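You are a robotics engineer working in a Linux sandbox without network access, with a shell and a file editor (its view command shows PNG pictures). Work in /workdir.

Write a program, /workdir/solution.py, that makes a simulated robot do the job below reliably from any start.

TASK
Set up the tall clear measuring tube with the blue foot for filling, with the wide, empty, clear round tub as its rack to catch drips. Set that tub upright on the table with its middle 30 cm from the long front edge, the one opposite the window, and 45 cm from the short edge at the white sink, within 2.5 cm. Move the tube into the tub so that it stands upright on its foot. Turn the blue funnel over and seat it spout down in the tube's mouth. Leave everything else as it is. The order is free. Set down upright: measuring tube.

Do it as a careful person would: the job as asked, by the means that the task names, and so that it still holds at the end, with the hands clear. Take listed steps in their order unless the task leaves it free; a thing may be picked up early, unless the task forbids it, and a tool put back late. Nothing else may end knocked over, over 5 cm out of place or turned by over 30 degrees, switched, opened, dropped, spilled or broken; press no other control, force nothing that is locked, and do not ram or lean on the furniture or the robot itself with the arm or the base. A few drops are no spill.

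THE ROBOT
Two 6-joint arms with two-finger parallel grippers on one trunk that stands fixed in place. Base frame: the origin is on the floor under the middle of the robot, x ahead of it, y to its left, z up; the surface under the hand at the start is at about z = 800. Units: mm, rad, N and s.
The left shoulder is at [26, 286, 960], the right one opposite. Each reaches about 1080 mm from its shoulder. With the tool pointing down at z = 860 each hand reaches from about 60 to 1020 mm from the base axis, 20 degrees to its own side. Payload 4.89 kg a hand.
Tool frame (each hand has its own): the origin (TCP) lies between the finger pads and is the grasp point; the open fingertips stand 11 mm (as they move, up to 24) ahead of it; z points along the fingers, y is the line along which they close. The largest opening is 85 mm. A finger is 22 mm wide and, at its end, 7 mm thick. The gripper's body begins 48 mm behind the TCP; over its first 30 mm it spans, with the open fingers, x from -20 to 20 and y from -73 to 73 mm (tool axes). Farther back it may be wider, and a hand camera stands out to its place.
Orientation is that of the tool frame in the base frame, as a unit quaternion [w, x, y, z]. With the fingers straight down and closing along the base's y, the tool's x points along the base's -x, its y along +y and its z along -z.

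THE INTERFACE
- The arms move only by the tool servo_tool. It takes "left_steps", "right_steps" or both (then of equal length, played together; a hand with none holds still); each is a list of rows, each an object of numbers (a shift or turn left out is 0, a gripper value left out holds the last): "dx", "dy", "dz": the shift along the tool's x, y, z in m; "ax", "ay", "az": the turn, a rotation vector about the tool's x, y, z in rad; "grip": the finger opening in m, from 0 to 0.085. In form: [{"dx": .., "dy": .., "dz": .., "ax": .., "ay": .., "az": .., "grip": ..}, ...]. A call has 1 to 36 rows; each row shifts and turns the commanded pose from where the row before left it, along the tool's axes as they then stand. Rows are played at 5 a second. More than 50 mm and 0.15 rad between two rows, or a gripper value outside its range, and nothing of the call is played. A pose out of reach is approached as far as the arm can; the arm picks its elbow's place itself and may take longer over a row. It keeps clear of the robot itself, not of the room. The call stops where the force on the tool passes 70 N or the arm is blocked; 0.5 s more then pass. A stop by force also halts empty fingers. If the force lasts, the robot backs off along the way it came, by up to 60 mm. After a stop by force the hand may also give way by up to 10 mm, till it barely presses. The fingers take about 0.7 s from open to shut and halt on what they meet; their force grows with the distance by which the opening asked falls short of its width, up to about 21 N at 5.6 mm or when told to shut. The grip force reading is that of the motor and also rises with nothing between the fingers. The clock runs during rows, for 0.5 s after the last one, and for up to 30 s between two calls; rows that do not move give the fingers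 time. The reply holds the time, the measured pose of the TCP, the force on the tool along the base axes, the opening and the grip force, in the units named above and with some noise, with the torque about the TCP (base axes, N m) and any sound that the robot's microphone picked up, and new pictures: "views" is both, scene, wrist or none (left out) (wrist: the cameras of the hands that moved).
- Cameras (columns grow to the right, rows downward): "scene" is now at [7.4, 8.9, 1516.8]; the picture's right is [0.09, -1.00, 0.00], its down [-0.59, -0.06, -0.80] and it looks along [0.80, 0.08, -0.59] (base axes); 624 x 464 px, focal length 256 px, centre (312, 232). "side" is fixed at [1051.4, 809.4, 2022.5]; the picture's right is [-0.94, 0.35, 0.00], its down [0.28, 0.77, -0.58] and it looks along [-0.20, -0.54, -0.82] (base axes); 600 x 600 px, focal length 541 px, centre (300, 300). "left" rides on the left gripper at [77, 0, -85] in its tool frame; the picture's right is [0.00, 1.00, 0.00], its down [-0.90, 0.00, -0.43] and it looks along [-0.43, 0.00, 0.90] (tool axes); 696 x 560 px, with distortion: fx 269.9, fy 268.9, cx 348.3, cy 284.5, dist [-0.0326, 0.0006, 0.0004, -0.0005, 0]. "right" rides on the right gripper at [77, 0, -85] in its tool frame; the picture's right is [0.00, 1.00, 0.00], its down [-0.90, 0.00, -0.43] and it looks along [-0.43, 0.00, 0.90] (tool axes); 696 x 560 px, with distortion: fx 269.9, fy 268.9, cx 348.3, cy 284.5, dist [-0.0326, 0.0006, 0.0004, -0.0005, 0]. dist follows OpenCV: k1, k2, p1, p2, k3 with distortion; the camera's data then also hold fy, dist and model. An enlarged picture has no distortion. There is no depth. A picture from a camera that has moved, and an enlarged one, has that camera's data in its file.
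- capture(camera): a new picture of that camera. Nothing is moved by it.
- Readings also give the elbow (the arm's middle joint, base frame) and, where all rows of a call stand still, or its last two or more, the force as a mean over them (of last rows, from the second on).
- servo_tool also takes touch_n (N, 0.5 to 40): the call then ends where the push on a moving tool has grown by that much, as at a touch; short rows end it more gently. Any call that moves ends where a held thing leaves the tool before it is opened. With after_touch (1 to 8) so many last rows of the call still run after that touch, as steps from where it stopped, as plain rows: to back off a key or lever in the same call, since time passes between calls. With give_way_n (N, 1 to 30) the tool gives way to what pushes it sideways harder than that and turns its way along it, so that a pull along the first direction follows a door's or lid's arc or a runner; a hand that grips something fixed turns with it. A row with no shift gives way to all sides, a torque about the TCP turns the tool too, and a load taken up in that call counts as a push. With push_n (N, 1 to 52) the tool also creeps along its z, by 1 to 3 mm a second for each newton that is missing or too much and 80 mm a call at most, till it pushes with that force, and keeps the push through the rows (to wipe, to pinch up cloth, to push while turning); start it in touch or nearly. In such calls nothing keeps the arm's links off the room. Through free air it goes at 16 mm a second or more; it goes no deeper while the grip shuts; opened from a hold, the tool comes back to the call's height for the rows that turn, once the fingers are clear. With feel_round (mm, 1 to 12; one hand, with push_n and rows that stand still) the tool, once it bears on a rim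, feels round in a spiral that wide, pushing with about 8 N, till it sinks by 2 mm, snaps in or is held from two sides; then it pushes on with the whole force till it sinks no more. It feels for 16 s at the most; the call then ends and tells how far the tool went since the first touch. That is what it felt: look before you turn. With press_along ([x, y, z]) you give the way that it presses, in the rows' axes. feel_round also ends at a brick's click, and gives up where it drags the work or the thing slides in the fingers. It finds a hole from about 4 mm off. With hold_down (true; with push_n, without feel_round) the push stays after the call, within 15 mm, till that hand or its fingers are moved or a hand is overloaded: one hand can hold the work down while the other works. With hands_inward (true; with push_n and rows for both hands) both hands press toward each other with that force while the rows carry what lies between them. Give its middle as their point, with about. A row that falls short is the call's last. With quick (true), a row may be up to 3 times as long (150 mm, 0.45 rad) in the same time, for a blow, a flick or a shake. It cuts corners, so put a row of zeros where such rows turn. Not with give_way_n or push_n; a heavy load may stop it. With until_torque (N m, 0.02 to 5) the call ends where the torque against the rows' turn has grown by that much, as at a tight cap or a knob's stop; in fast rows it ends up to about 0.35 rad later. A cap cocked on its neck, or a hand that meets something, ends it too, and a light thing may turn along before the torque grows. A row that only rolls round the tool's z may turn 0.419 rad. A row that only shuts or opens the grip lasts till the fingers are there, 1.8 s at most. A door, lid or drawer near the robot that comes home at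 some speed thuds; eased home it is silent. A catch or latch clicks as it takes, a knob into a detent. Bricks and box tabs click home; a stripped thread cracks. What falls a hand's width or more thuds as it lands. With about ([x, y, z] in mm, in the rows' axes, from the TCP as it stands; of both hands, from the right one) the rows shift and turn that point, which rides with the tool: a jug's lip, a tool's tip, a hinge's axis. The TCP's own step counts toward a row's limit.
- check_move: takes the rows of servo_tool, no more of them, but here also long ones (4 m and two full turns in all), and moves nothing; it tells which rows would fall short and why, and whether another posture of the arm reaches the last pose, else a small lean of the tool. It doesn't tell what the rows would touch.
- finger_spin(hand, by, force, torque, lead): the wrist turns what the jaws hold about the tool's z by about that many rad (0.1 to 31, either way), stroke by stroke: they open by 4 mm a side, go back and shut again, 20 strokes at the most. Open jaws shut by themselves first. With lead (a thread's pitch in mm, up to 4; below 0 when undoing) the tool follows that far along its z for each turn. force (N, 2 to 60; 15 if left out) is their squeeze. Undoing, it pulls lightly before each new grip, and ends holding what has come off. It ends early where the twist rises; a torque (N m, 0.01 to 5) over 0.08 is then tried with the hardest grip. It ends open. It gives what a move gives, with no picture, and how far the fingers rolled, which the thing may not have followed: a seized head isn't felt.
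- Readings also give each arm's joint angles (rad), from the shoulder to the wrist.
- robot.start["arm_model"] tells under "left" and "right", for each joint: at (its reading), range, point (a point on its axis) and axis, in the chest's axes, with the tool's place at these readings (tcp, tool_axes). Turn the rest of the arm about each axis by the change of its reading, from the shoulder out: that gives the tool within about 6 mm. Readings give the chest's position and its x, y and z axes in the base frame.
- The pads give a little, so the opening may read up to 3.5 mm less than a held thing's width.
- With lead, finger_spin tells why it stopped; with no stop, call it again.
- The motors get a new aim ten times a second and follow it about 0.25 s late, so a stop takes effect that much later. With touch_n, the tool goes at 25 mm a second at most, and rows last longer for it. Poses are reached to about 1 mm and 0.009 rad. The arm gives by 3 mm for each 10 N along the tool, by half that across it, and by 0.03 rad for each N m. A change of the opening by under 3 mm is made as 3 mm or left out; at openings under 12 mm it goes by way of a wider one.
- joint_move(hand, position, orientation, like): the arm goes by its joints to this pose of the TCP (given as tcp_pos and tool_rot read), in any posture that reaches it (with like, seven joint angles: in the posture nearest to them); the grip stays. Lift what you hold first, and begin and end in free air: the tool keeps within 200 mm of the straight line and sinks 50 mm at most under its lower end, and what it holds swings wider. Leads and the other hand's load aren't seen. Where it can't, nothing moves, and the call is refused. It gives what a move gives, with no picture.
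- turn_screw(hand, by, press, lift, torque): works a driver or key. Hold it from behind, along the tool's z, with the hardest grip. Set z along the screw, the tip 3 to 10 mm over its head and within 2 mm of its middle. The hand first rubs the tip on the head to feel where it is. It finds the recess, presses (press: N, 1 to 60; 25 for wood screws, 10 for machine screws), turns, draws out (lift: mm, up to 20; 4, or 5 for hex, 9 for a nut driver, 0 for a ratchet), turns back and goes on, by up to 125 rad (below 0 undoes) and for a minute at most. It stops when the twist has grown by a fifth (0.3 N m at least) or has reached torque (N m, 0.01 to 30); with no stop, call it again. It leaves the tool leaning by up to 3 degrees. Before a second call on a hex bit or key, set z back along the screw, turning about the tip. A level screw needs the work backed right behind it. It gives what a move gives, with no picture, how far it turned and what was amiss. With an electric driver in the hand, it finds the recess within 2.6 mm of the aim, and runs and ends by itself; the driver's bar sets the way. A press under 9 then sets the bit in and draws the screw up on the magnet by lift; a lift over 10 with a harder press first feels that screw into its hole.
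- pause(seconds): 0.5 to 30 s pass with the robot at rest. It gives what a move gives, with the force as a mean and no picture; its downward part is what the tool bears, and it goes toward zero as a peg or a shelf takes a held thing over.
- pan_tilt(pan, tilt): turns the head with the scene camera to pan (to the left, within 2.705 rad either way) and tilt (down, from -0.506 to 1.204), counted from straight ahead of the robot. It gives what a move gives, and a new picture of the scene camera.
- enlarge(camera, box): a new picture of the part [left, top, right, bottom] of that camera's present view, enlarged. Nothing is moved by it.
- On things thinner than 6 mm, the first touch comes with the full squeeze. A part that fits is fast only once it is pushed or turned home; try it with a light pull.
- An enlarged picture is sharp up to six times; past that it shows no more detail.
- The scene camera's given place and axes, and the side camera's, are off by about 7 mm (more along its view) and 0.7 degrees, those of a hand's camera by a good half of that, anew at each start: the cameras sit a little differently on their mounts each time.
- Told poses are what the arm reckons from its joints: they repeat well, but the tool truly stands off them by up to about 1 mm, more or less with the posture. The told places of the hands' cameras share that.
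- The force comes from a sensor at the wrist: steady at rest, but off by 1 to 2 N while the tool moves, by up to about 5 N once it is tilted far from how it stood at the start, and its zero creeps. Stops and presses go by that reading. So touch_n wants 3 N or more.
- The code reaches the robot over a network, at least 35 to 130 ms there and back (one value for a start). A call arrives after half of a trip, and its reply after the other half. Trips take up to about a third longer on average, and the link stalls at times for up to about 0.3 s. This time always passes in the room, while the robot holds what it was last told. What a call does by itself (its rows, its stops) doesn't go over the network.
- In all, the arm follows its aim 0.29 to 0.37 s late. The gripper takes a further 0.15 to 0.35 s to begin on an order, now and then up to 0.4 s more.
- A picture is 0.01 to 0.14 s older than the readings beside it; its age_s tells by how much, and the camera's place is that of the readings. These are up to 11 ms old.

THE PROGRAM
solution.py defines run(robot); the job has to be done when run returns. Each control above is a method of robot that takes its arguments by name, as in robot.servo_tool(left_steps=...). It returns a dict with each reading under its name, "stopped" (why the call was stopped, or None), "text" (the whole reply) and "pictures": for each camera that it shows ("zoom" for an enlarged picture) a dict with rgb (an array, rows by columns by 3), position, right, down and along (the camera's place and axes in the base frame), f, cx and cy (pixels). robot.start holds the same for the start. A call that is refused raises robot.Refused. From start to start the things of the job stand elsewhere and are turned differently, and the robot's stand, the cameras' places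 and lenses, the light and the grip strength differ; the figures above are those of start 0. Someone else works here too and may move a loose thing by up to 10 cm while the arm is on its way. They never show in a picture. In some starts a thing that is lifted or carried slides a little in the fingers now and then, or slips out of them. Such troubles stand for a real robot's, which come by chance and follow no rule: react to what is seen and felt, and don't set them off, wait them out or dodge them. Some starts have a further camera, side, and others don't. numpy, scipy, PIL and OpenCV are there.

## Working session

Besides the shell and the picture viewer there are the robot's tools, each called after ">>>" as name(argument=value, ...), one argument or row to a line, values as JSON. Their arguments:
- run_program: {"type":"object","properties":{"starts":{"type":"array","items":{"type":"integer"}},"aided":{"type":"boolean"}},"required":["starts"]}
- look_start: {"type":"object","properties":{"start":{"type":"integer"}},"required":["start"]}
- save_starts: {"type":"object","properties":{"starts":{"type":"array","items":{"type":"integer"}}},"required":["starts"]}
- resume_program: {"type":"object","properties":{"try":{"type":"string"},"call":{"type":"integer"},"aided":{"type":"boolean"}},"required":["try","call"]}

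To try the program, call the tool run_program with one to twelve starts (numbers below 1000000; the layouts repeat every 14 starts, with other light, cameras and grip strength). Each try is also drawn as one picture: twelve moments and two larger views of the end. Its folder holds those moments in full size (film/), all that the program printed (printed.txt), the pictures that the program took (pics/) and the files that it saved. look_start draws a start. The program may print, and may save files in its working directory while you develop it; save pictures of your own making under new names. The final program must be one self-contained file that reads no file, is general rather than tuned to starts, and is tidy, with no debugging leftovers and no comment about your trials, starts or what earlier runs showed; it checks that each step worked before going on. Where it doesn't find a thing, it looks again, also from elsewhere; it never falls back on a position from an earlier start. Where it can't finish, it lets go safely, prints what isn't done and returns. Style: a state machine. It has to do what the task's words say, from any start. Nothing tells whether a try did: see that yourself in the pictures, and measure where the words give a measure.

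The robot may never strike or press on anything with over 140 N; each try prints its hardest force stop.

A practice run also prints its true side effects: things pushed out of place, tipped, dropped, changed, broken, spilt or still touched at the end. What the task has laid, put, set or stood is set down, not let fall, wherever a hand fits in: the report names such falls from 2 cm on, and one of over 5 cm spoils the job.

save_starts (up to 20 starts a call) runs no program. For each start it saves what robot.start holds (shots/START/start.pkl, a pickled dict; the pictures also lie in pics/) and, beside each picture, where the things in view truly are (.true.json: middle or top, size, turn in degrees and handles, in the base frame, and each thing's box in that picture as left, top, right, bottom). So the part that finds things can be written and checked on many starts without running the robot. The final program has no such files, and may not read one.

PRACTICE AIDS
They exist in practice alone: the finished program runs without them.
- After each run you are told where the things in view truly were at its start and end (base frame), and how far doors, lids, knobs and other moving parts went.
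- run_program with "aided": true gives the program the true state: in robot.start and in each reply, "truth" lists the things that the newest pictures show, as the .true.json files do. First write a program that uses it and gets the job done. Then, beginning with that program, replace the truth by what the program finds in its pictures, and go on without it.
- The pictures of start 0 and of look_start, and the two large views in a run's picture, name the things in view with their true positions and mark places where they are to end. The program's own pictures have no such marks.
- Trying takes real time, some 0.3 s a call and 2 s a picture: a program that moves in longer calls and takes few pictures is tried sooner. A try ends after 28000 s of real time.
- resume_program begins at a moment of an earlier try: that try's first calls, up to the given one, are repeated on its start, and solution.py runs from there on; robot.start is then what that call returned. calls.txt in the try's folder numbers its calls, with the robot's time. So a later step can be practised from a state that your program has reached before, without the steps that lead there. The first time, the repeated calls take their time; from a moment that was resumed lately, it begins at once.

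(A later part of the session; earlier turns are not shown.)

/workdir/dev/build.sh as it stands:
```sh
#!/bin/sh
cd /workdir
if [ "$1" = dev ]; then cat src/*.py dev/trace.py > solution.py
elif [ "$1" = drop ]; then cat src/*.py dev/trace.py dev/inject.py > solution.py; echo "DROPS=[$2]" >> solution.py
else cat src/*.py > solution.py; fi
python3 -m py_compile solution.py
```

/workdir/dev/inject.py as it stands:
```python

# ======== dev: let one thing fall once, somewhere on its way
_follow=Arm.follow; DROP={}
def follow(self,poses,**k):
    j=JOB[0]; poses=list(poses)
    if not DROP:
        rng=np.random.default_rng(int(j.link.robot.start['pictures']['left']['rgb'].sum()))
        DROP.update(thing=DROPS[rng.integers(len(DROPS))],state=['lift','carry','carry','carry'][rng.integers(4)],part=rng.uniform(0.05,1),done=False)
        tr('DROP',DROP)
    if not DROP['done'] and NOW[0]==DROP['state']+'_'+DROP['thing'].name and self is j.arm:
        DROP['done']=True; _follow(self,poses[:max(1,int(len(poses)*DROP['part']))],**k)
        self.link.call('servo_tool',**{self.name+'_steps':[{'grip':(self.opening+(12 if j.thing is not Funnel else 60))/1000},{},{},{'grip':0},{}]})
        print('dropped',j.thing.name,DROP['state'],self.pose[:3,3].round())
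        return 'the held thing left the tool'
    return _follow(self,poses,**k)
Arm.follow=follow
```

```bash
cd /workdir && cat src/70_job.py; cat dev/trace.py
```

```text
class Eyes:
    """The hands' cameras, with what is known of their mounts and their colour casts."""

    def __init__(self, link, arms):
        self.link, self.arms = link, arms
        self.mounts, self.casts = {}, {}

    def look(self, arm):
        picture = self.link.call("capture", camera=arm.name)["pictures"][arm.name]
        others = [group for other in self.arms if other is not arm for group in other.bulk(other.joints, other.opening)]
        view = View(picture, arm.name, arm.pose, arm.opening, np.vstack(others))
        if self.mounts:
            self.correct(view)
        return view

    def learn(self, views):
        self.mounts = calibrate(views)
        for camera in self.mounts:
            self.casts[camera] = np.median(np.vstack([view.log_colour[view.free > 0][::20] for view in views
                                                      if view.camera == camera]), axis=0)
        for view in views:
            self.correct(view)

    def correct(self, view):
        view.place(self.mounts[view.camera])
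        view.cast = self.casts[view.camera]
        view.mask(4)


# ---------------------------------------------------------------- the job

class State(Enum):
    SURVEY = auto()
    CHOOSE = auto()
    APPROACH = auto()
    GRIP = auto()
    SLIDE = auto()
    LIFT = auto()
    CARRY = auto()
    AIM = auto()
    PUT = auto()
    SEAT = auto()
    INSPECT = auto()
    RECOVER = auto()
    END = auto()


# Places of each hand from which its camera covers the reachable top: x, y, z, heading and pitch in degrees.
VIEWPOINTS = {
    "left": [(660, 80, 1200, -45, 80), (860, 260, 1170, 10, 75), (870, 370, 1150, -60, 65), (720, 150, 1150, 40, 70)],
    "right": [(470, -200, 1200, 45, 85), (560, -20, 1170, -30, 75), (560, -400, 1150, 70, 65), (630, -90, 1150, 20, 65)]}
STACK = [Tub, Tube, Funnel]
FOUND, STILL_THERE = 0.6, 0.45
MOST_TROUBLES, MOST_MOVES = 12, 20


class Job:
    """The state machine. Each state is a method that does its step, checks it and names the next state."""

    def __init__(self, robot):
        self.link = Link(robot)
        self.arms = [Arm(self.link, "left"), Arm(self.link, "right")]
        self.eyes = Eyes(self.link, self.arms)
        self.planner = Planner(self.arms)
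        self.poses = self.planner.poses
        self.troubles, self.moves = [], 0
        self.thing = self.arm = None    # what is being moved, and by which arm
        self.plan = None                # how it is taken
        self.aside = None               # where it goes, if not to its final place
        self.backing_out = False        # whether it is set aside because of a trouble
        self.in_hand = None             # its pose in the tool frame, while it is held
        self.tool = None                # the tool pose at which it is to be set down

    def run(self):
        state = State.SURVEY
        while state is not State.END and len(self.troubles) < MOST_TROUBLES + 4:
            try:
                state = getattr(self, state.name.lower())()
            except Trouble as trouble:
                self.note(f"{state.name.lower()}: {trouble}")
                state = State.RECOVER
        self.report()

    def note(self, trouble):
        print(trouble)
        self.troubles.append(trouble)

    def hopeless(self):
        return len(self.troubles) >= MOST_TROUBLES or any(self.troubles.count(one) >= 5 for one in self.troubles)

    def report(self):
        steps = {"the tub is not at its place": self.tub_placed(),
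                 "the tube does not stand in the tub": self.tube_in_tub(),
                 "the funnel is not seated in the tube": self.funnel_seated(),
                 "the last state could not be checked": not self.planner.unsure}
        undone = [words for words, done in steps.items() if not done]
        if undone:
            print("Not done: " + "; ".join(undone))
        else:
            print("Done: the tub is at its place, with the tube in it and the funnel seated.")

    # -- what holds

    def upright(self, thing):
        return thing in self.poses and angle_between(self.poses[thing][:3, 2], UP) < rad(6)

    def tub_placed(self):
        allowed = 19 if self.tube_in_tub() else 10
        return self.upright(Tub) and level_distance(self.poses[Tub][:3, 3], self.planner.table.goal) < allowed

    def tube_in_tub(self):
        return (self.upright(Tub) and self.upright(Tube)
                and level_distance(self.poses[Tube][:3, 3], self.poses[Tub][:3, 3]) < Tub.floor_radius - 25)

    def mouth(self):
        return apply(self.poses[Tube], Tube.height * UP)

    def seated_pose(self):
        return axis_pose(self.mouth() + Funnel.seat * UP, -UP)

    def funnel_seated(self):
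        if not self.upright(Tube) or Funnel not in self.poses:
            return False
        pose = self.poses[Funnel]
        return (angle_between(pose[:3, 2], -UP) < rad(14)
                and np.linalg.norm(apply(pose, Funnel.seat * UP) - self.mouth()) < 10)

    def hinders(self, other, thing):
        """Whether one thing has to go before another can be brought to its place."""
        pose, place = self.poses[other], moved_balls(axis_pose(self.planner.table.goal), Tub.bulk)
        return (level_distance(apply(pose, other.middle), self.poses[Tub][:3, 3]) < 75
                or thing is Tub and gap_between(moved_balls(pose, other.bulk), place) < 12)

    def holding(self):
        return self.in_hand is not None and self.arm.opening > self.thing.held_widths[0]

    def check_held(self):
        if not self.holding():
            raise Trouble(f"the {self.thing.name} is no longer in the hand")

    def support(self):
        """The thing on which the one being moved is to rest, if any."""
        return None if self.aside is not None else {Tub: None, Tube: Tub, Funnel: Tube}[self.thing]

    def target(self):
        """The pose in which the thing is to be let go."""
        if self.aside is not None:
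            return self.aside
        if self.thing is Tub:
            return axis_pose(self.planner.table.goal)
        if self.thing is Tube:
            return axis_pose(apply(self.poses[Tub], Tub.floor * UP))
        return axis_pose(self.mouth() + UP * (self.grip_height() + 18), -UP)

    def grip_height(self):
        """How far from its wide end the funnel is held."""
        return Funnel.grip_height if self.in_hand is None else np.linalg.inv(self.in_hand)[2, 3]

    # -- seeing

    def look_from(self, arm, tool, flipped=None):
        self.planner.travel(arm, tool, flipped)
        return self.eyes.look(arm)

    def look_at_stack(self, arm, place, keep_off=()):
        point = np.array([place[0], place[1], TABLE_Z + 150])
        return self.look_from(arm, self.planner.best_view(arm, point, rad(42), 440, keep_off=keep_off))

    def sweep(self, attempt):
        """Pictures from all viewpoints. Each further attempt looks from other places."""
        views, swing = [], rad([0, 25, -25][attempt % 3])
        for arm in self.arms:
            self.planner.go_home(arm)
        for arm in self.arms:
            for x, y, z, heading, pitch in VIEWPOINTS[arm.name]:
                axes = tool_axes(rad(heading) + swing, rad(pitch))
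                for tool in (make_pose(axes, (x, y, z + rise)) for rise in (0, 60, 120)):
                    q = arm.solve(tool, False)
                    if q is not None and self.planner.clearance(arm, q, self.planner.obstacles(arm)) > 35:
                        views.append(self.look_from(arm, tool, flipped=False))
                        break
            self.planner.go_home(arm)
        return views

    def settled(self, thing, pose, views):
        """Fit a thing that rests on the table, or on the tub's floor."""
        if thing is Tube and pose[2, 2] > 0.99:
            inside = self.upright(Tub) and level_distance(pose[:3, 3], self.poses[Tub][:3, 3]) < Tub.floor_radius
            pose = shifted(pose, UP * (TABLE_Z + Tub.floor * inside - pose[2, 3]))
        return fit(thing, pose, views, ON_TABLE)

    def seated_fit(self, views):
        return fit(Funnel, self.seated_pose(), views, FREE, make_pose(position=self.mouth()))

    def confirm(self, thing, views, within):
        """Make sure that a thing is still where it was, and give its pose as these views show it."""
        found = self.settled(thing, self.poses[thing], views)
        moved = np.linalg.norm(apply(found.pose, thing.middle) - apply(self.poses[thing], thing.middle))
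        if found.quality < STILL_THERE or moved > within:
            raise Trouble(f"the {thing.name} is not seen where it should be")
        return found.pose

    def find_in_hand(self, views):
        """Make sure that the thing is still held, and follow it if it has slid between the fingers."""
        self.check_held()
        thing, tool = self.thing, self.arm.pose
        pose = tool @ self.in_hand
        found = fit_held(thing, pose, views, tool)
        if found.quality < 0.35:
            raise Trouble(f"it can't be seen how the {thing.name} sits in the hand")
        shift = apply(np.linalg.inv(pose) @ found.pose, thing.lead) - thing.lead
        if np.linalg.norm(shift * [1, 1, 0.6]) > 4.5 or angle_between(pose[:3, 2], found.pose[:3, 2]) > rad(4.5):
            self.in_hand = np.linalg.inv(tool) @ found.pose
        if self.support() is Tube and self.grip_height() > Funnel.grip_height + 13:
            raise Trouble("the funnel has slid, and too little of its spout is free")

    def find_all(self, views):
        """Look for the things all over the table. Give the names of those that are not found."""
        search, missing = Search(views, self.planner.table), []
        self.planner.cups = [one.pose for one in search.fits(Cup, [(0, 0)], ON_TABLE) if one.quality > STILL_THERE]
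        for thing in STACK:
            fits = [self.settled(thing, one.pose, views) for one in search.fits(thing, thing.rests[:1], ON_TABLE)]
            if thing is Funnel and self.upright(Tube):
                fits.append(self.seated_fit(views))
            if all(one.quality < FOUND + 0.1 for one in fits):
                fits += search.fits(thing, thing.rests[1:], FREE)
            best = max(fits, key=lambda one: one.quality, default=None)
            if best is not None and best.quality >= FOUND:
                self.poses[thing] = best.pose
            else:
                self.poses.pop(thing, None)
                missing.append(thing.name)
        return missing

    # -- the states

    def survey(self):
        """Find the table and the three things."""
        self.planner.unsure = True
        for attempt in range(3):
            views = self.sweep(len(self.troubles) + attempt)
            if self.planner.table is None:
                self.eyes.learn(views)
                self.planner.table = find_table(views)
            missing = self.find_all(views)
            if not missing:
                self.planner.unsure = False
                return State.CHOOSE
            print("survey: not found: " + ", ".join(missing))
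        return State.END

    def choose(self):
        """Decide what to move next, and how. What is in the way or lies awkwardly is first set aside."""
        done = [self.tub_placed(), self.tube_in_tub(), self.funnel_seated()]
        if all(done) or self.moves >= MOST_MOVES:
            return State.END
        self.moves += 1
        thing = STACK[done.index(False)]
        in_the_way = [other for other in STACK[:done.index(False):-1] if self.hinders(other, thing)]
        self.thing = in_the_way[0] if in_the_way else thing
        for self.aside in ([] if in_the_way else [None]) + self.planner.free_spots(self.thing)[:60:12]:
            self.plan = self.planner.best_grip(self.thing, self.target())
            if self.plan:
                return State.APPROACH
        raise Trouble(f"no hand can take the {self.thing.name} where it lies")

    def approach(self):
        """Bring the open fingers around the thing, looking on the way that it has not been moved."""
        thing, planner, plan = self.thing, self.planner, self.plan
        self.arm = arm = plan.arm
        grasp = np.linalg.inv(self.poses[thing]) @ plan.tool
        overview = planner.best_view(arm, apply(self.poses[thing], thing.middle), rad(65), 400)
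        self.confirm(thing, [self.look_from(arm, overview)], within=12)
        arm.grip(thing.opening)
        near = self.look_from(arm, backed(plan.tool, APPROACH), plan.flipped)
        self.poses[thing] = self.confirm(thing, [near], within=12)
        for back in (70, 35, 0):
            arm.glide(backed(self.poses[thing] @ grasp, back))
            self.confirm(thing, [self.eyes.look(arm)], within=12)
        return State.GRIP

    def grip(self):
        thing, arm = self.thing, self.arm
        arm.grip(0)
        if not thing.held_widths[0] < arm.opening < thing.held_widths[1]:
            raise Trouble(f"the fingers shut to {arm.opening:.0f} mm, which does not fit the {thing.name}")
        self.in_hand = np.linalg.inv(arm.pose) @ self.poses[thing]
        leaning = angle_between(arm.pose[:3, 2], -UP) > rad(15)
        return State.SLIDE if thing is Tub and self.upright(Tub) and leaning else State.LIFT

    def slide(self):
        """Draw a far tub along the table to where an upright hand can take it."""
        arm = self.arm
        shift = self.planner.way_nearer(arm)
        if shift is None:
            return State.LIFT
        end = shifted(arm.pose, shift)
        arm.go([shifted(arm.pose, 2 * UP), shifted(end, 2 * UP), end], step=12)
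        self.check_held()
        self.let_go(shifted(self.poses[Tub], shift))
        return State.INSPECT

    def lift(self):
        arm = self.arm
        arm.glide(shifted(arm.pose, self.planner.way_up(arm, self.thing)), step=15)
        self.find_in_hand([self.eyes.look(arm)])
        return State.CARRY

    def carry(self):
        thing, arm = self.thing, self.arm
        self.tool = self.planner.best_put(arm, arm.flipped, thing, self.in_hand, self.target())[1]
        if self.tool is None:
            raise Trouble(f"the {thing.name} can't be set down as it sits in the hand")
        self.planner.travel(arm, shifted(self.tool, UP * hover_height(thing)), held=thing, in_hand=self.in_hand)
        return State.AIM

    def aim(self):
        """With the other hand watching, bring the thing just over its target."""
        thing, arm = self.thing, self.arm
        watcher = next(other for other in self.arms if other is not arm)
        keep_off = [group for tool in (self.tool, backed(self.tool, APPROACH))
                    for group in arm.bulk(arm.solve(tool, arm.flipped), thing.opening)]
        self.poses[thing] = arm.pose @ self.in_hand
        watched = self.look_at_stack(watcher, self.target()[:3, 3], keep_off)
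        for last in (False, True):
            self.find_in_hand([watched, self.eyes.look(arm)])
            if self.support():
                self.confirm(self.support(), [watched], within=10)
            tool = righted(arm.pose @ self.in_hand, self.target()) @ np.linalg.inv(self.in_hand)
            if np.linalg.norm(turn_between(self.tool, tool)) > rad(12) or arm.solve(tool, arm.flipped) is None:
                arm.glide(shifted(arm.pose, UP * max(0, self.tool[2, 3] + hover_height(thing) - arm.pose[2, 3])))
                self.planner.go_home(watcher)
                self.note(f"aim: the {thing.name} has turned in the hand")
                return State.RECOVER if self.hopeless() else State.CARRY
            self.tool = tool
            arm.glide(shifted(tool, UP * (34 if self.support() is Tube else 20)), step=15)
            if not last:
                watched = self.eyes.look(watcher)
        return State.SEAT if self.support() is Tube else State.PUT

    def put(self):
        """Lower the thing till it stands, and let go. A touch that comes early has to be felt twice."""
        arm = self.arm
        for _ in range(6):
            before = arm.pose[2, 3]
            touched = arm.feel(shifted(self.tool, -16 * UP))
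            self.check_held()
            if not touched:
                break
            if arm.pose[2, 3] < self.tool[2, 3] + 5 or arm.pose[2, 3] > before - 2.5:
                self.let_go(righted(arm.pose @ self.in_hand, self.target()))
                return State.RECOVER if self.backing_out else State.INSPECT
        raise Trouble(f"the {self.thing.name} did not touch down where it should")

    def seat(self):
        """Lead the spout into the mouth, and let the cone sink on the parting fingers till the tube has it."""
        arm = self.arm
        for across, ahead in ((0, 0), (0, -6), (0, 6), (-6, 0), (6, 0)):
            tool = self.tool @ make_pose(position=(0, across, ahead))
            arm.glide(shifted(tool, 32 * UP))
            arm.feel(tool, step=3)
            self.check_held()
            if arm.pose[2, 3] < tool[2, 3] + 8:
                self.poses[Funnel], self.in_hand = self.seated_pose(), None
                arm.grip(*np.arange(arm.opening + 3, 47, 4))
                arm.glide(shifted(tool, -30 * UP), step=2)
                arm.grip(72)
                arm.glide(backed(arm.pose, APPROACH))
                return State.INSPECT
            arm.glide(shifted(tool, 32 * UP))
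        raise Trouble("the spout did not enter the tube")

    def let_go(self, pose):
        """Open the fingers on a thing that stands at this pose, and draw them back."""
        self.poses[self.thing], self.in_hand = pose, None
        self.arm.grip(self.thing.opening)
        self.arm.glide(backed(self.arm.pose, APPROACH))

    def inspect(self):
        """Look with both hands at what has been set down, and at what it stands on."""
        place = self.poses[self.thing][:3, 3]
        views = [self.look_at_stack(arm, place) for arm in sorted(self.arms, key=lambda arm: arm is self.arm)]
        for thing in STACK[:STACK.index(self.thing) + 1] if self.aside is None else [self.thing]:
            if thing is Funnel and self.aside is None:
                found = self.seated_fit(views)
                if found.quality < STILL_THERE:
                    raise Trouble("the funnel is not seen in the tube")
                self.poses[Funnel] = found.pose
            else:
                self.poses[thing] = self.confirm(thing, views, within=20)
        for arm in self.arms:
            self.planner.go_home(arm)
        self.arm = None
        return State.CHOOSE

    def recover(self):
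        """Set down what is held, draw the hand away, and look at everything anew."""
        thing, arm, planner = self.thing, self.arm, self.planner
        self.link.call("pause", seconds=1.5)
        if self.holding() and not self.backing_out:
            self.backing_out = True
            arm.glide(shifted(arm.pose, 50 * UP))
            self.poses[thing] = arm.pose @ self.in_hand
            planner.go_home(next(other for other in self.arms if other is not arm))
            for self.aside in planner.free_spots(thing)[:60]:
                if planner.best_put(arm, arm.flipped, thing, self.in_hand, self.aside)[1] is not None:
                    return State.CARRY
        if self.holding():
            arm.feel(shifted(arm.pose, UP * (TABLE_Z - arm.pose[2, 3])), step=5)
        self.in_hand, self.backing_out = None, False
        if arm is not None:
            self.arm = None
            planner.failed_grips.append(self.plan.tool)
            arm.grip(max(arm.opening, thing.opening))
            planner.withdraw(arm, thing)
        planner.unsure = True
        if not self.hopeless():
            return State.SURVEY
        for arm in self.arms:
            planner.go_home(arm)
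        return State.END


def run(robot):
    Job(robot).run()


# ======== dev tracing
import pickle,builtins,time
np.set_printoptions(precision=1,suppress=True,linewidth=200)
NAMES={'clean dye tub':Tub,'measuring cylinder':Tube,'funnel':Funnel}
LOGF=open('trace.txt','w'); LOG=[]; TRUTH={}; NOW=['start']; JOB=[None]
def tr(*a): builtins.print(*a,file=LOGF,flush=True)
def print(*a): tr('##',*a); builtins.print(*a)
_call=Link.call
def call(self,control,**kw):
    r=_call(self,control,**kw); NOW.append(control)
    if r.get('stopped'): tr('   stopped:',r['stopped'],r.get('left_ft_force'),r.get('right_ft_force'))
    for t in r.get('truth') or []:
        old=TRUTH.get(t['name']); TRUTH[t['name']]=t
        if t['name'] in NAMES and old!=t: tr('      truth',NAMES[t['name']].name,t['centre'],'yaw',t['yaw'],'tilt',t['tilt'],t['foot_top_z'])
    if control=='capture':
        j=JOB[0]; cam=kw['camera']; p=dict(r['pictures'][cam]); p['rgb']=cv2.imencode('.png',p['rgb'])[1]
        LOG.append(dict(tag=NOW[0],cam=cam,pic=p,truth={k:v for k,v in TRUTH.items() if k in NAMES or k=='mixing area'},tools={a.name:(a.pose,a.opening) for a in j.arms},
            others=np.vstack([g for o in j.arms if o.name!=cam for g in o.bulk(o.joints,o.opening)]),poses={k.name:v for k,v in j.poses.items()},in_hand=j.in_hand,holder=j.arm and j.arm.name))
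    return r
Link.call=call
def wrap(name):
    f=getattr(Job,name)
    def g(self):
        NOW[0]=name+'_'+(self.thing.name if self.thing else ''); tr(NOW[0],'call',len(NOW)-1,'t',self.link.readings['time_s'],self.arm and (self.arm.name,self.arm.flipped,self.arm.opening))
        s=f(self)
        if name in('survey','inspect'):
            tr('   poses',[(k.name,p[:3,3],round(np.degrees(angle_between(p[:3,2],UP)))) for k,p in self.poses.items()],'goal',self.planner.table.goal,'cups',len(self.planner.cups))
            if 'mixing area' in TRUTH: tr('   true goal',np.array(TRUTH['mixing area']['top'])-180*level(np.pi/4)-230*level(-np.pi/4))
        return s
    setattr(Job,name,g)
for s_ in State:
    if s_ is not State.END: wrap(s_.name.lower())
QUIET=[False]
_fh=fit_held
def fit_held(thing,pose,views,tool):
    QUIET[0]=True; f=_fh(thing,pose,views,tool); QUIET[0]=False
    tr('     held',thing.__name__,'pic',len(LOG)-1,'n',len(views),'q %.2f'%f.quality,'seen',f.seen,'lead',apply(f.pose,thing.lead),'d',apply(f.pose,thing.lead)-apply(pose,thing.lead),'turn %.1f'%np.degrees(angle_between(f.pose[:3,2],pose[:3,2])))
    return f
_fit=fit
def fit(thing,pose,views,spread,*a,**k):
    f=_fit(thing,pose,views,spread,*a,**k)
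    if not QUIET[0] and (not NOW[0].startswith("survey") or f.quality>0.55):
        tr('     fit',thing.__name__,'pic',len(LOG)-1,'n',len(views),'q %.2f'%f.quality,'seen',f.seen,'pos',f.pose[:3,3],'d',f.pose[:3,3]-pose[:3,3],'tilt %.1f'%np.degrees(angle_between(f.pose[:3,2],UP)))
    return f
def run(robot):
    if 'arm_model' not in robot.start:
        robot.start['arm_model']=ARM_MODEL
    j=JOB[0]=Job(robot)
    try: j.run()
    finally:
        pickle.dump(LOG,open('log.pkl','wb')); pickle.dump(j.eyes.mounts,open('mounts.pkl','wb')); pickle.dump(j.eyes.casts,open('casts.pkl','wb'))
        tr('END t',j.link.readings['time_s'],'cpu',time.process_time())
```

```bash
cd /workdir && dev/build.sh dev && cat dev/tr.sh && cat dev/summ.py | head -40
```

```text
#!/bin/sh
# tr.sh run from-pattern lines
sed -n "/$2/,\$p" /workdir/runs/$1/trace.txt | grep -v "fit Cup\|true goal" | awk '!(/fit .* n 8/ && ++c>400)' | uniq -w 42 | sed 's/array//g; s/  */ /g' | cut -c1-170 | head -$3
import pickle,json,glob,sys,numpy as np
from PIL import Image
ss=sorted(int(p.split('/')[1]) for p in glob.glob('shots/*'))
if len(sys.argv)>1: ss=[int(a) for a in sys.argv[1:]]
for s in ss:
    d=pickle.load(open(f'shots/{s}/start.pkl','rb'))
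    T={}
    for f in glob.glob(f'shots/{s}/pics/*.true.json'):
        for t in json.load(open(f))['things']: T[t['name']]=t
    print(s,list(d['pictures']),d['left_tcp_pos'],d['right_tcp_pos'],d['head pan, tilt'],d['chest position'], d['pictures']['scene']['f'],d['pictures']['left']['f'])
    for n,t in sorted(T.items()): print('    ',n,t.get('centre',t.get('top')),t['size'],t['yaw'],t.get('tilt'),t.get('foot_top_z'))
```

>>> run_program(
  starts=[49,53,42,43,44,45,46,47,48,50,51,52],
  aided=true,
)

```text
start 49: the program ran to its end; ended at 251 s after 136 calls; force stops 0; side effects: none; picture: runs/017_start49/film.png
truly, at the start (base frame, mm): clean dye tub middle [1079.0, 290.0, 846.0], turned 32.0 degrees; mixing area top [1174.0, -127.0, 800.0], turned -135.0 degrees; measuring cylinder middle [568.0, -245.0, 925.0], turned 159.0 degrees; funnel middle [916.0, 151.0, 862.0], turned -141.0 degrees
truly, at the end (base frame, mm): clean dye tub middle [885.0, -87.0, 846.0], turned 11.0 degrees; mixing area top [1174.0, -127.0, 800.0], turned -135.0 degrees; measuring cylinder middle [883.0, -88.0, 929.0], turned -175.0 degrees; funnel middle [883.0, -78.0, 1060.0], turned 95.0 degrees
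truly, parts that move: kettle lid turns from 0 (shut) to 82 (open) degrees: -0 at the start, -0 to -0 on the way, -0 at the end; kitchen scale tare button slides from 0 (shut) to 2 (open) mm: -0 at the start, -0 to -0 on the way, -0 at the end; plant sprayer trigger turns from 0 (shut) to 20 (open) degrees: -0 at the start, -0 to -0 on the way, -0 at the end
Done: the tub is at its place, with the tube in it and the funnel seated.

start 53: the program ran to its end; ended at 252 s after 136 calls; force stops 0; side effects: none; picture: runs/017_start53/film.png
truly, at the start (base frame, mm): clean dye tub middle [1067.0, 418.0, 846.0], turned 69.0 degrees; mixing area top [1138.0, -92.0, 800.0], turned -135.0 degrees; measuring cylinder middle [675.0, 6.0, 925.0], turned -171.0 degrees; funnel middle [823.0, 235.0, 862.0], turned -41.0 degrees
truly, at the end (base frame, mm): clean dye tub middle [846.0, -50.0, 846.0], turned -3.0 degrees; mixing area top [1138.0, -92.0, 800.0], turned -135.0 degrees; measuring cylinder middle [845.0, -50.0, 929.0], turned -166.0 degrees; funnel middle [854.0, -53.0, 1061.0], turned -17.0 degrees
truly, parts that move: kettle lid turns from 0 (shut) to 82 (open) degrees: -0 at the start, -0 to -0 on the way, -0 at the end; kitchen scale tare button slides from 0 (shut) to 2 (open) mm: -0 at the start, -0 to -0 on the way, -0 at the end; plant sprayer trigger turns from 0 (shut) to 20 (open) degrees: -0 at the start, -0 to -0 on the way, -0 at the end
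Done: the tub is at its place, with the tube in it and the funnel seated.

start 42: the program ran to its end; ended at 195 s after 113 calls; force stops 0; side effects: none; picture: runs/017_start42/film.png
truly, at the start (base frame, mm): clean dye tub middle [797.0, 207.0, 846.0], turned -139.0 degrees; mixing area top [1103.0, -127.0, 800.0], turned -135.0 degrees; measuring cylinder middle [574.0, -164.0, 925.0], turned -106.0 degrees; funnel middle [649.0, 55.0, 862.0], turned -22.0 degrees
truly, at the end (base frame, mm): clean dye tub middle [811.0, -88.0, 846.0], turned -116.0 degrees; mixing area top [1103.0, -127.0, 800.0], turned -135.0 degrees; measuring cylinder middle [811.0, -87.0, 929.0], turned -101.0 degrees; funnel middle [805.0, -94.0, 1061.0], turned -132.0 degrees
truly, parts that move: kitchen scale tare button slides from 0 (shut) to 2 (open) mm: -0 at the start, -0 to -0 on the way, -0 at the end; kettle lid turns from 0 (shut) to 82 (open) degrees: -0 at the start, -0 to -0 on the way, -0 at the end; plant sprayer trigger turns from 0 (shut) to 20 (open) degrees: -0 at the start, -0 to -0 on the way, -0 at the end
Done: the tub is at its place, with the tube in it and the funnel seated.

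start 43: the program ran to its end; ended at 204 s after 113 calls; force stops 0; side effects: none; picture: runs/017_start43/film.png
truly, at the start (base frame, mm): clean dye tub middle [833.0, 187.0, 846.0], turned 138.0 degrees; mixing area top [1103.0, -127.0, 800.0], turned -135.0 degrees; measuring cylinder middle [519.0, -122.0, 925.0], turned 46.0 degrees; funnel middle [682.0, 53.0, 862.0], turned 40.0 degrees
truly, at the end (base frame, mm): clean dye tub middle [813.0, -88.0, 846.0], turned 167.0 degrees; mixing area top [1103.0, -127.0, 800.0], turned -135.0 degrees; measuring cylinder middle [814.0, -88.0, 929.0], turned 39.0 degrees; funnel middle [805.0, -85.0, 1060.0], turned 159.0 degrees
truly, parts that move: kitchen scale tare button slides from 0 (shut) to 2 (open) mm: -0 at the start, -0 to -0 on the way, -0 at the end; kettle lid turns from 0 (shut) to 82 (open) degrees: -0 at the start, -0 to -0 on the way, -0 at the end; plant sprayer trigger turns from 0 (shut) to 20 (open) degrees: -0 at the start, -0 to -0 on the way, -0 at the end
Done: the tub is at its place, with the tube in it and the funnel seated.

start 44: the program ran to its end; ended at 211 s after 113 calls; force stops 0; side effects: none; picture: runs/017_start44/film.png
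truly, at the start (base frame, mm): clean dye tub middle [1016.0, 296.0, 846.0], turned -129.0 degrees; mixing area top [1103.0, -127.0, 800.0], turned -135.0 degrees; measuring cylinder middle [441.0, -192.0, 925.0], turned 26.0 degrees; funnel middle [662.0, 35.0, 862.0], turned -176.0 degrees
truly, at the end (base frame, mm): clean dye tub middle [812.0, -89.0, 846.0], turned 177.0 degrees; mixing area top [1103.0, -127.0, 800.0], turned -135.0 degrees; measuring cylinder middle [811.0, -88.0, 929.0], turned 41.0 degrees; funnel middle [820.0, -84.0, 1061.0], turned 25.0 degrees
truly, parts that move: kitchen scale tare button slides from 0 (shut) to 2 (open) mm: -0 at the start, -0 to -0 on the way, -0 at the end; kettle lid turns from 0 (shut) to 82 (open) degrees: -0 at the start, -0 to -0 on the way, -0 at the end; plant sprayer trigger turns from 0 (shut) to 20 (open) degrees: -0 at the start, -0 to -0 on the way, -0 at the end
Done: the tub is at its place, with the tube in it and the funnel seated.

start 45: the program ran to its end; ended at 202 s after 113 calls; force stops 0; side effects: none; picture: runs/017_start45/film.png
truly, at the start (base frame, mm): clean dye tub middle [968.0, 381.0, 846.0], turned 16.0 degrees; mixing area top [1068.0, -162.0, 800.0], turned -135.0 degrees; measuring cylinder middle [444.0, -198.0, 925.0], turned 159.0 degrees; funnel middle [677.0, 47.0, 862.0], turned 39.0 degrees
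truly, at the end (base frame, mm): clean dye tub middle [778.0, -123.0, 846.0], turned -34.0 degrees; mixing area top [1068.0, -162.0, 800.0], turned -135.0 degrees; measuring cylinder middle [775.0, -123.0, 929.0], turned 178.0 degrees; funnel middle [765.0, -123.0, 1060.0], turned 179.0 degrees
truly, parts that move: kitchen scale tare button slides from 0 (shut) to 2 (open) mm: -0 at the start, -0 to -0 on the way, -0 at the end; kettle lid turns from 0 (shut) to 82 (open) degrees: -0 at the start, -0 to -0 on the way, -0 at the end; plant sprayer trigger turns from 0 (shut) to 20 (open) degrees: -0 at the start, -0 to -0 on the way, -0 at the end
Done: the tub is at its place, with the tube in it and the funnel seated.

start 46: the program ran to its end; ended at 249 s after 143 calls; force stops 0; side effects: none; picture: runs/017_start46/film.png
truly, at the start (base frame, mm): clean dye tub middle [840.0, 289.0, 846.0], turned -48.0 degrees; mixing area top [1068.0, -162.0, 800.0], turned -135.0 degrees; measuring cylinder middle [386.0, -188.0, 925.0], turned 3.0 degrees; funnel middle [726.0, 95.0, 862.0], turned 102.0 degrees
truly, at the end (base frame, mm): clean dye tub middle [776.0, -118.0, 846.0], turned -67.0 degrees; mixing area top [1068.0, -162.0, 800.0], turned -135.0 degrees; measuring cylinder middle [777.0, -118.0, 929.0], turned 22.0 degrees; funnel middle [771.0, -111.0, 1060.0], turned 132.0 degrees
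truly, parts that move: kitchen scale tare button slides from 0 (shut) to 2 (open) mm: -0 at the start, -0 to -0 on the way, -0 at the end; kettle lid turns from 0 (shut) to 82 (open) degrees: -0 at the start, -0 to -0 on the way, -0 at the end; plant sprayer trigger turns from 0 (shut) to 20 (open) degrees: -0 at the start, -0 to -0 on the way, -0 at the end
approach: the tub is not seen where it should be
Done: the tub is at its place, with the tube in it and the funnel seated.

start 47: the program ran to its end; ended at 203 s after 113 calls; force stops 0; side effects: none; picture: runs/017_start47/film.png
truly, at the start (base frame, mm): clean dye tub middle [917.0, 294.0, 846.0], turned 149.0 degrees; mixing area top [1068.0, -162.0, 800.0], turned -135.0 degrees; measuring cylinder middle [533.0, -256.0, 925.0], turned -6.0 degrees; funnel middle [688.0, 57.0, 862.0], turned 101.0 degrees
truly, at the end (base frame, mm): clean dye tub middle [777.0, -122.0, 846.0], turned 168.0 degrees; mixing area top [1068.0, -162.0, 800.0], turned -135.0 degrees; measuring cylinder middle [777.0, -120.0, 929.0], turned 13.0 degrees; funnel middle [773.0, -110.0, 1060.0], turned 111.0 degrees
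truly, parts that move: kitchen scale tare button slides from 0 (shut) to 2 (open) mm: -0 at the start, -0 to -0 on the way, -0 at the end; kettle lid turns from 0 (shut) to 82 (open) degrees: -0 at the start, -0 to -0 on the way, -0 at the end; plant sprayer trigger turns from 0 (shut) to 20 (open) degrees: -0 at the start, -0 to -0 on the way, -0 at the end
Done: the tub is at its place, with the tube in it and the funnel seated.

start 48: the program ran to its end; ended at 198 s after 113 calls; force stops 0; side effects: none; picture: runs/017_start48/film.png
truly, at the start (base frame, mm): clean dye tub middle [929.0, 252.0, 846.0], turned -110.0 degrees; mixing area top [1068.0, -92.0, 800.0], turned -135.0 degrees; measuring cylinder middle [479.0, -210.0, 925.0], turned 54.0 degrees; funnel middle [682.0, 191.0, 862.0], turned -133.0 degrees
truly, at the end (base frame, mm): clean dye tub middle [778.0, -53.0, 846.0], turned -147.0 degrees; mixing area top [1068.0, -92.0, 800.0], turned -135.0 degrees; measuring cylinder middle [778.0, -55.0, 929.0], turned 83.0 degrees; funnel middle [788.0, -53.0, 1060.0], turned 10.0 degrees
truly, parts that move: kitchen scale tare button slides from 0 (shut) to 2 (open) mm: -0 at the start, -0 to -0 on the way, -0 at the end; kettle lid turns from 0 (shut) to 82 (open) degrees: -0 at the start, -0 to -0 on the way, -0 at the end; plant sprayer trigger turns from 0 (shut) to 20 (open) degrees: -0 at the start, -0 to -0 on the way, -0 at the end
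Done: the tub is at its place, with the tube in it and the funnel seated.

start 50: the program ran to its end; ended at 202 s after 113 calls; force stops 0; side effects: none; picture: runs/017_start50/film.png
truly, at the start (base frame, mm): clean dye tub middle [996.0, 282.0, 846.0], turned -165.0 degrees; mixing area top [1068.0, -162.0, 800.0], turned -135.0 degrees; measuring cylinder middle [575.0, -104.0, 925.0], turned 51.0 degrees; funnel middle [627.0, 60.0, 862.0], turned -66.0 degrees
truly, at the end (base frame, mm): clean dye tub middle [778.0, -118.0, 846.0], turned 136.0 degrees; mixing area top [1068.0, -162.0, 800.0], turned -135.0 degrees; measuring cylinder middle [780.0, -118.0, 929.0], turned 43.0 degrees; funnel middle [782.0, -128.0, 1061.0], turned -78.0 degrees
truly, parts that move: kitchen scale tare button slides from 0 (shut) to 2 (open) mm: -0 at the start, -0 to -0 on the way, -0 at the end; kettle lid turns from 0 (shut) to 82 (open) degrees: -0 at the start, -0 to -0 on the way, -0 at the end; plant sprayer trigger turns from 0 (shut) to 20 (open) degrees: -0 at the start, -0 to -0 on the way, -0 at the end
Done: the tub is at its place, with the tube in it and the funnel seated.

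start 51: the program ran to its end; ended at 199 s after 113 calls; force stops 0; side effects: none; picture: runs/017_start51/film.png
truly, at the start (base frame, mm): clean dye tub middle [870.0, 330.0, 846.0], turned -162.0 degrees; mixing area top [1068.0, -92.0, 800.0], turned -135.0 degrees; measuring cylinder middle [555.0, -203.0, 925.0], turned -139.0 degrees; funnel middle [660.0, 167.0, 862.0], turned -120.0 degrees
truly, at the end (base frame, mm): clean dye tub middle [777.0, -54.0, 846.0], turned -161.0 degrees; mixing area top [1068.0, -92.0, 800.0], turned -135.0 degrees; measuring cylinder middle [779.0, -54.0, 929.0], turned -116.0 degrees; funnel middle [789.0, -56.0, 1062.0], turned -9.0 degrees
truly, parts that move: kitchen scale tare button slides from 0 (shut) to 2 (open) mm: -0 at the start, -0 to -0 on the way, -0 at the end; kettle lid turns from 0 (shut) to 82 (open) degrees: -0 at the start, -0 to -0 on the way, -0 at the end; plant sprayer trigger turns from 0 (shut) to 20 (open) degrees: -0 at the start, -0 to -0 on the way, -0 at the end
Done: the tub is at its place, with the tube in it and the funnel seated.

start 52: the program ran to its end; ended at 204 s after 113 calls; force stops 0; side effects: none; picture: runs/017_start52/film.png
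truly, at the start (base frame, mm): clean dye tub middle [779.0, -8.0, 846.0], turned 4.0 degrees; mixing area top [1032.0, -127.0, 800.0], turned -135.0 degrees; measuring cylinder middle [542.0, -109.0, 925.0], turned -38.0 degrees; funnel middle [590.0, 85.0, 862.0], turned 56.0 degrees; sponge middle [552.0, -354.0, 816.0]
truly, at the end (base frame, mm): clean dye tub middle [741.0, -89.0, 846.0], turned -29.0 degrees; mixing area top [1032.0, -127.0, 800.0], turned -135.0 degrees; measuring cylinder middle [741.0, -88.0, 929.0], turned -24.0 degrees; funnel middle [732.0, -84.0, 1060.0], turned 154.0 degrees
truly, parts that move: kitchen scale tare button slides from 0 (shut) to 2 (open) mm: -0 at the start, -0 to -0 on the way, -0 at the end; kettle lid turns from 0 (shut) to 82 (open) degrees: -0 at the start, -0 to -0 on the way, -0 at the end; plant sprayer trigger turns from 0 (shut) to 20 (open) degrees: -0 at the start, -0 to -0 on the way, -0 at the end
Done: the tub is at its place, with the tube in it and the funnel seated.
```

View /workdir/runs/017_start49/film.png

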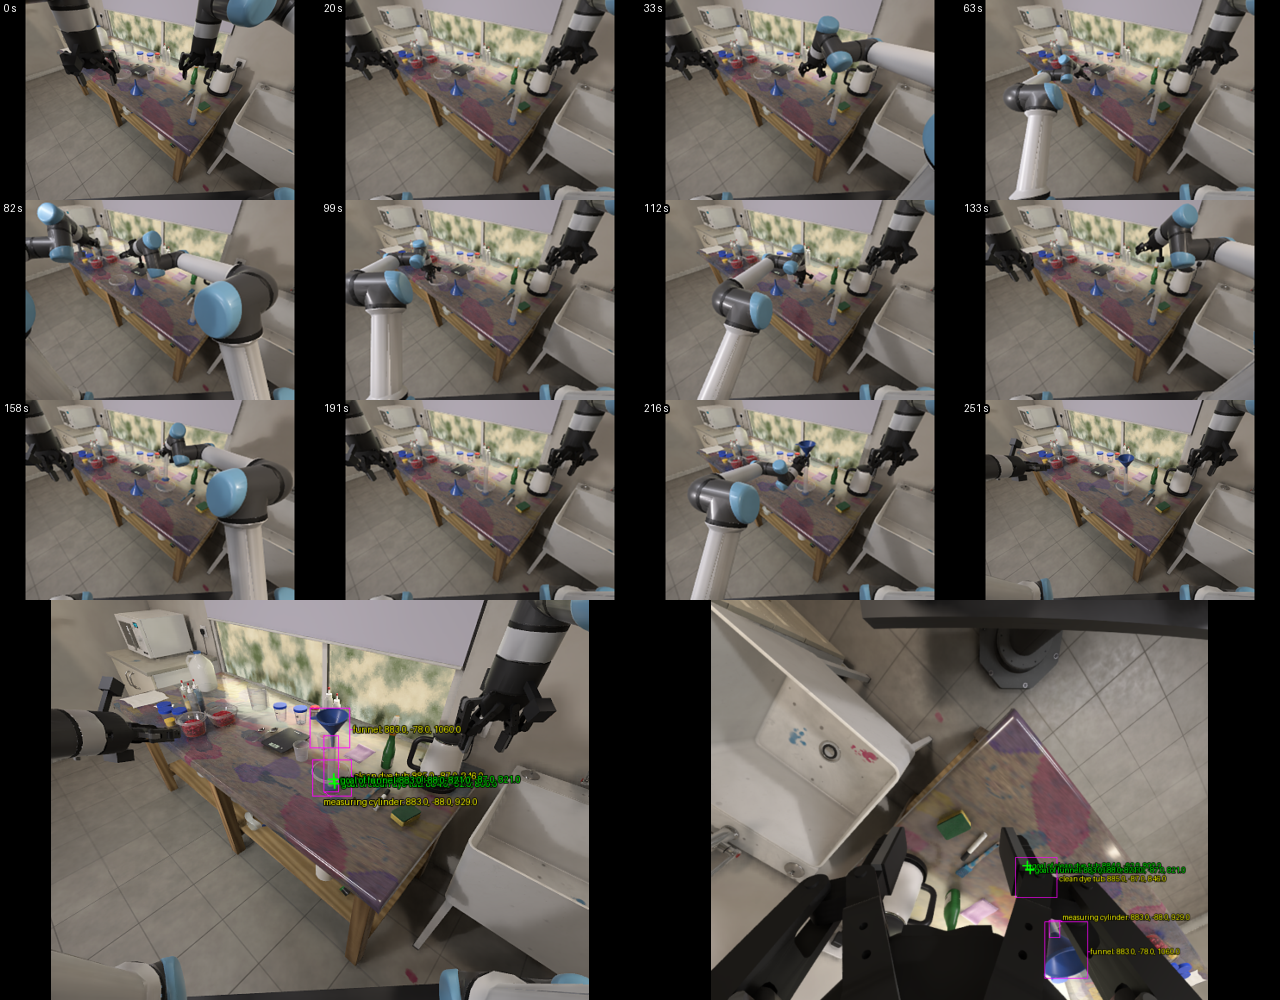

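```bash
cd /workdir && dev/tr.sh 017_start49 approach_funnel 90; grep -h "stopped" runs/017*/trace.txt | sed 's/\[.*//' | sort | uniq -c
```

```text
approach_funnel call 101 t 182.1 None
 fit Funnel pic 39 n 1 q 0.94 seen 117 pos [922.9 157.3 800. ] d [-0.2 -0.4 0. ] tilt 0.0
 fit Funnel pic 40 n 1 q 0.96 seen 163 pos [921.4 157.4 800. ] d [-1.8 -0.3 0. ] tilt 0.0
 fit Funnel pic 41 n 1 q 0.94 seen 127 pos [922. 157.1 800. ] d [ 0.6 -0.3 0. ] tilt 0.0
 fit Funnel pic 42 n 1 q 0.99 seen 95 pos [922.3 157.1 800. ] d [ 0.9 -0.3 0. ] tilt 0.0
 fit Funnel pic 43 n 1 q 1.00 seen 88 pos [922.5 157.1 800. ] d [ 1.2 -0.4 0. ] tilt 0.0
grip_funnel call 114 t 203.8 ('left', True, 64.0)
 truth funnel [915.0, 151.0, 862.0] yaw -141.0 tilt 0 [800.0, 925.0]
lift_funnel call 115 t 206.1 ('left', True, 18.0)
 truth funnel [915.0, 151.0, 932.0] yaw -141.0 tilt 0 [870.0, 995.0]
 held Funnel pic 44 n 1 q 1.00 seen 24 lead [920.3 156.9 995. ] d [-0.8 -0.8 1.5] turn 1.0
carry_funnel call 117 t 208.2 ('left', True, 18.0)
 truth funnel [883.0, -80.0, 1155.0] yaw 97.0 tilt 180 [1092.0, 1218.0]
aim_funnel call 118 t 215.7 ('left', True, 18.0)
 truth funnel [883.0, -80.0, 1156.0] yaw 97.0 tilt 180 [1093.0, 1219.0]
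 truth funnel [883.0, -80.0, 1155.0] yaw 97.0 tilt 180 [1092.0, 1218.0]
 held Funnel pic 46 n 2 q 0.96 seen 117 lead [ 884. -90.4 1093.4] d [ 0.6 -1.6 -0.3] turn 1.0
 fit Tube pic 46 n 1 q 0.81 seen 125 pos [884.5 -88.1 804. ] d [0.2 0.5 0. ] tilt 0.0
 truth funnel [884.0, -81.0, 1129.0] yaw 97.0 tilt 180 [1066.0, 1192.0]
 held Funnel pic 48 n 2 q 0.78 seen 110 lead [ 884.4 -89.7 1067.1] d [ 0.4 -0.8 -0.2] turn 0.7
 fit Tube pic 48 n 1 q 0.79 seen 117 pos [884.5 -88.2 804. ] d [0.2 0.4 0. ] tilt 0.0
 truth funnel [885.0, -80.0, 1129.0] yaw 97.0 tilt 180 [1066.0, 1193.0]
seat_funnel call 125 t 222.2 ('left', True, 18.0)
 truth funnel [884.0, -81.0, 1127.0] yaw 97.0 tilt 180 [1065.0, 1190.0]
 truth funnel [884.0, -81.0, 1095.0] yaw 97.0 tilt 180 [1032.0, 1158.0]
 truth tube [883.0, -88.0, 929.0] yaw -175.0 tilt 0 [804.0, 1054.0]
 truth funnel [877.0, -75.0, 1072.0] yaw 95.0 tilt 170 [995.0, 1149.0]
 truth funnel [883.0, -78.0, 1060.0] yaw 95.0 tilt 176 [992.0, 1128.0]
inspect_funnel call 131 t 239.2 ('left', True, 72.5)
 fit Tub pic 50 n 2 q 0.96 seen 224 pos [884.6 -87.1 800. ] d [-0.5 -0.2 0. ] tilt 0.0
 fit Tube pic 50 n 2 q 0.67 seen 275 pos [882.8 -88.7 804. ] d [-1.5 -0.1 0. ] tilt 0.0
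 fit Funnel pic 50 n 2 q 0.82 seen 224 pos [ 879.8 -85. 1122.1] d [-3. 3.7 5.1] tilt 176.2
 poses [('tub', ([884.6, -87.1, 800. ]), 0), ('tube', ([882.8, -88.7, 804. ]), 0), ('funnel', ([ 879.8, -85. , 1122.1]), 176)] goal [884.3 -88.1 800. ] cups 1
choose_funnel call 136 t 251.4 None
## Done: the tub is at its place, with the tube in it and the funnel seated.
END t 251.4 cpu 22.402197459
      1    stopped: stopped in row 10 (left hand): the force on the tool changed by as much as was asked; the commanded pose now lies on the row's line, as far along as the tool got 
      2    stopped: stopped in row 13 (left hand): the force on the tool changed by as much as was asked; the commanded pose now lies on the row's line, as far along as the tool got 
      1    stopped: stopped in row 13 (right hand): the force on the tool changed by as much as was asked; the commanded pose now lies on the row's line, as far along as the tool got 
     12    stopped: stopped in row 14 (left hand): the force on the tool changed by as much as was asked; the commanded pose now lies on the row's line, as far along as the tool got 
      7    stopped: stopped in row 15 (left hand): the force on the tool changed by as much as was asked; the commanded pose now lies on the row's line, as far along as the tool got 
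      1    stopped: stopped in row 15 (right hand): the force on the tool changed by as much as was asked; the commanded pose now lies on the row's line, as far along as the tool got 
```

```bash
cd /workdir && for d in runs/017*; do echo $d $(grep "truth funnel" $d/trace.txt | tail -1) "|" $(grep "truth tube" $d/trace.txt | tail -1) "|" $(grep "^grip_" $d/trace.txt | sed 's/call [0-9]* t [0-9.]*//' | tr -d "\n"); done; for d in runs/017*; do grep -A4 "^inspect" $d/trace.txt | grep " fit " | awk '{printf "%s %s  ", $2,$8}'; echo; done
```

```text
runs/017_start42 truth funnel [805.0, -94.0, 1061.0] yaw -132.0 tilt 176 [994.0, 1127.0] | truth tube [811.0, -87.0, 929.0] yaw -101.0 tilt 0 [804.0, 1054.0] | grip_tub ('left', False, 43.9)grip_tube ('left', False, 64.4)grip_funnel ('left', False, 63.9)
runs/017_start43 truth funnel [805.0, -85.0, 1060.0] yaw 159.0 tilt 176 [992.0, 1128.0] | truth tube [814.0, -88.0, 929.0] yaw 39.0 tilt 0 [804.0, 1054.0] | grip_tub ('left', False, 44.4)grip_tube ('left', False, 63.6)grip_funnel ('left', False, 63.6)
runs/017_start44 truth funnel [820.0, -84.0, 1061.0] yaw 25.0 tilt 176 [993.0, 1130.0] | truth tube [811.0, -88.0, 929.0] yaw 41.0 tilt 0 [804.0, 1054.0] | grip_tub ('left', False, 44.4)grip_tube ('left', False, 64.4)grip_funnel ('left', False, 63.6)
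runs/017_start45 truth funnel [765.0, -123.0, 1060.0] yaw 179.0 tilt 176 [992.0, 1128.0] | truth tube [775.0, -123.0, 929.0] yaw 178.0 tilt 0 [804.0, 1054.0] | grip_tub ('left', False, 44.4)grip_tube ('left', False, 64.0)grip_funnel ('left', False, 64.0)
runs/017_start46 truth funnel [771.0, -111.0, 1060.0] yaw 132.0 tilt 176 [993.0, 1128.0] | truth tube [777.0, -118.0, 929.0] yaw 22.0 tilt 0 [804.0, 1054.0] | grip_tub ('left', False, 44.0)grip_tube ('left', False, 64.0)grip_funnel ('left', False, 64.0)
runs/017_start47 truth funnel [773.0, -110.0, 1060.0] yaw 111.0 tilt 176 [992.0, 1128.0] | truth tube [777.0, -120.0, 929.0] yaw 13.0 tilt 0 [804.0, 1054.0] | grip_tub ('left', False, 44.5)grip_tube ('left', False, 63.9)grip_funnel ('left', False, 64.3)
runs/017_start48 truth funnel [788.0, -53.0, 1060.0] yaw 10.0 tilt 176 [993.0, 1128.0] | truth tube [778.0, -55.0, 929.0] yaw 83.0 tilt 0 [804.0, 1054.0] | grip_tub ('left', False, 44.5)grip_tube ('left', False, 64.4)grip_funnel ('left', False, 64.4)
runs/017_start49 truth funnel [883.0, -78.0, 1060.0] yaw 95.0 tilt 176 [992.0, 1128.0] | truth tube [883.0, -88.0, 929.0] yaw -175.0 tilt 0 [804.0, 1054.0] | grip_tub ('left', False, 44.4)grip_tub ('left', False, 43.9)grip_tube ('right', False, 64.0)grip_funnel ('left', True, 64.0)
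runs/017_start50 truth funnel [782.0, -128.0, 1061.0] yaw -78.0 tilt 177 [993.0, 1129.0] | truth tube [780.0, -118.0, 929.0] yaw 43.0 tilt 0 [804.0, 1054.0] | grip_tub ('left', False, 44.4)grip_tube ('left', False, 63.9)grip_funnel ('left', False, 63.9)
runs/017_start51 truth funnel [789.0, -56.0, 1062.0] yaw -9.0 tilt 176 [995.0, 1128.0] | truth tube [779.0, -54.0, 929.0] yaw -116.0 tilt 0 [804.0, 1054.0] | grip_tub ('left', False, 44.5)grip_tube ('left', False, 64.1)grip_funnel ('left', False, 63.5)
runs/017_start52 truth funnel [732.0, -84.0, 1060.0] yaw 154.0 tilt 176 [992.0, 1128.0] | truth tube [741.0, -88.0, 929.0] yaw -24.0 tilt 0 [804.0, 1054.0] | grip_tub ('right', False, 44.4)grip_tube ('left', False, 64.5)grip_funnel ('left', False, 64.0)
runs/017_start53 truth funnel [854.0, -53.0, 1061.0] yaw -17.0 tilt 177 [994.0, 1127.0] | truth tube [845.0, -50.0, 929.0] yaw -166.0 tilt 0 [804.0, 1054.0] | grip_tub ('left', False, 44.0)grip_tub ('left', False, 44.0)grip_tube ('left', False, 64.0)grip_funnel ('left', True, 64.0)
Tub 1.00  Tub 0.96  Tube 0.68  Tub 0.96  Tube 0.65  Funnel 0.87  
Tub 0.99  Tub 0.96  Tube 0.69  Tub 0.96  Tube 0.65  Funnel 0.85  
Tub 0.98  Tub 0.95  Tube 0.67  Tub 0.95  Tube 0.64  Funnel 0.85  
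Tub 1.00  Tub 0.95  Tube 0.67  Tub 0.95  Tube 0.63  Funnel 0.87  
Tub 1.00  Tub 0.96  Tube 0.70  Tub 0.96  Tube 0.67  Funnel 0.87  
Tub 0.99  Tub 0.96  Tube 0.68  Tub 0.96  Tube 0.65  Funnel 0.87  
Tub 0.98  Tub 0.95  Tube 0.65  Tub 0.94  Tube 0.62  Funnel 0.90  
Tub 0.99  Tub 1.00  Tub 0.96  Tube 0.69  Tub 0.96  Tube 0.67  Funnel 0.82  
Tub 1.00  Tub 0.96  Tube 0.70  Tub 0.96  Tube 0.65  Funnel 0.81  
Tub 0.98  Tub 0.95  Tube 0.66  Tub 0.95  Tube 0.63  Funnel 0.86  
Tub 0.97  Tub 0.95  Tube 0.68  Tub 0.96  Tube 0.65  Funnel 0.81  
Tub 0.97  Tub 0.95  Tub 0.96  Tube 0.66  Tub 0.96  Tube 0.65  Funnel 0.83  
```

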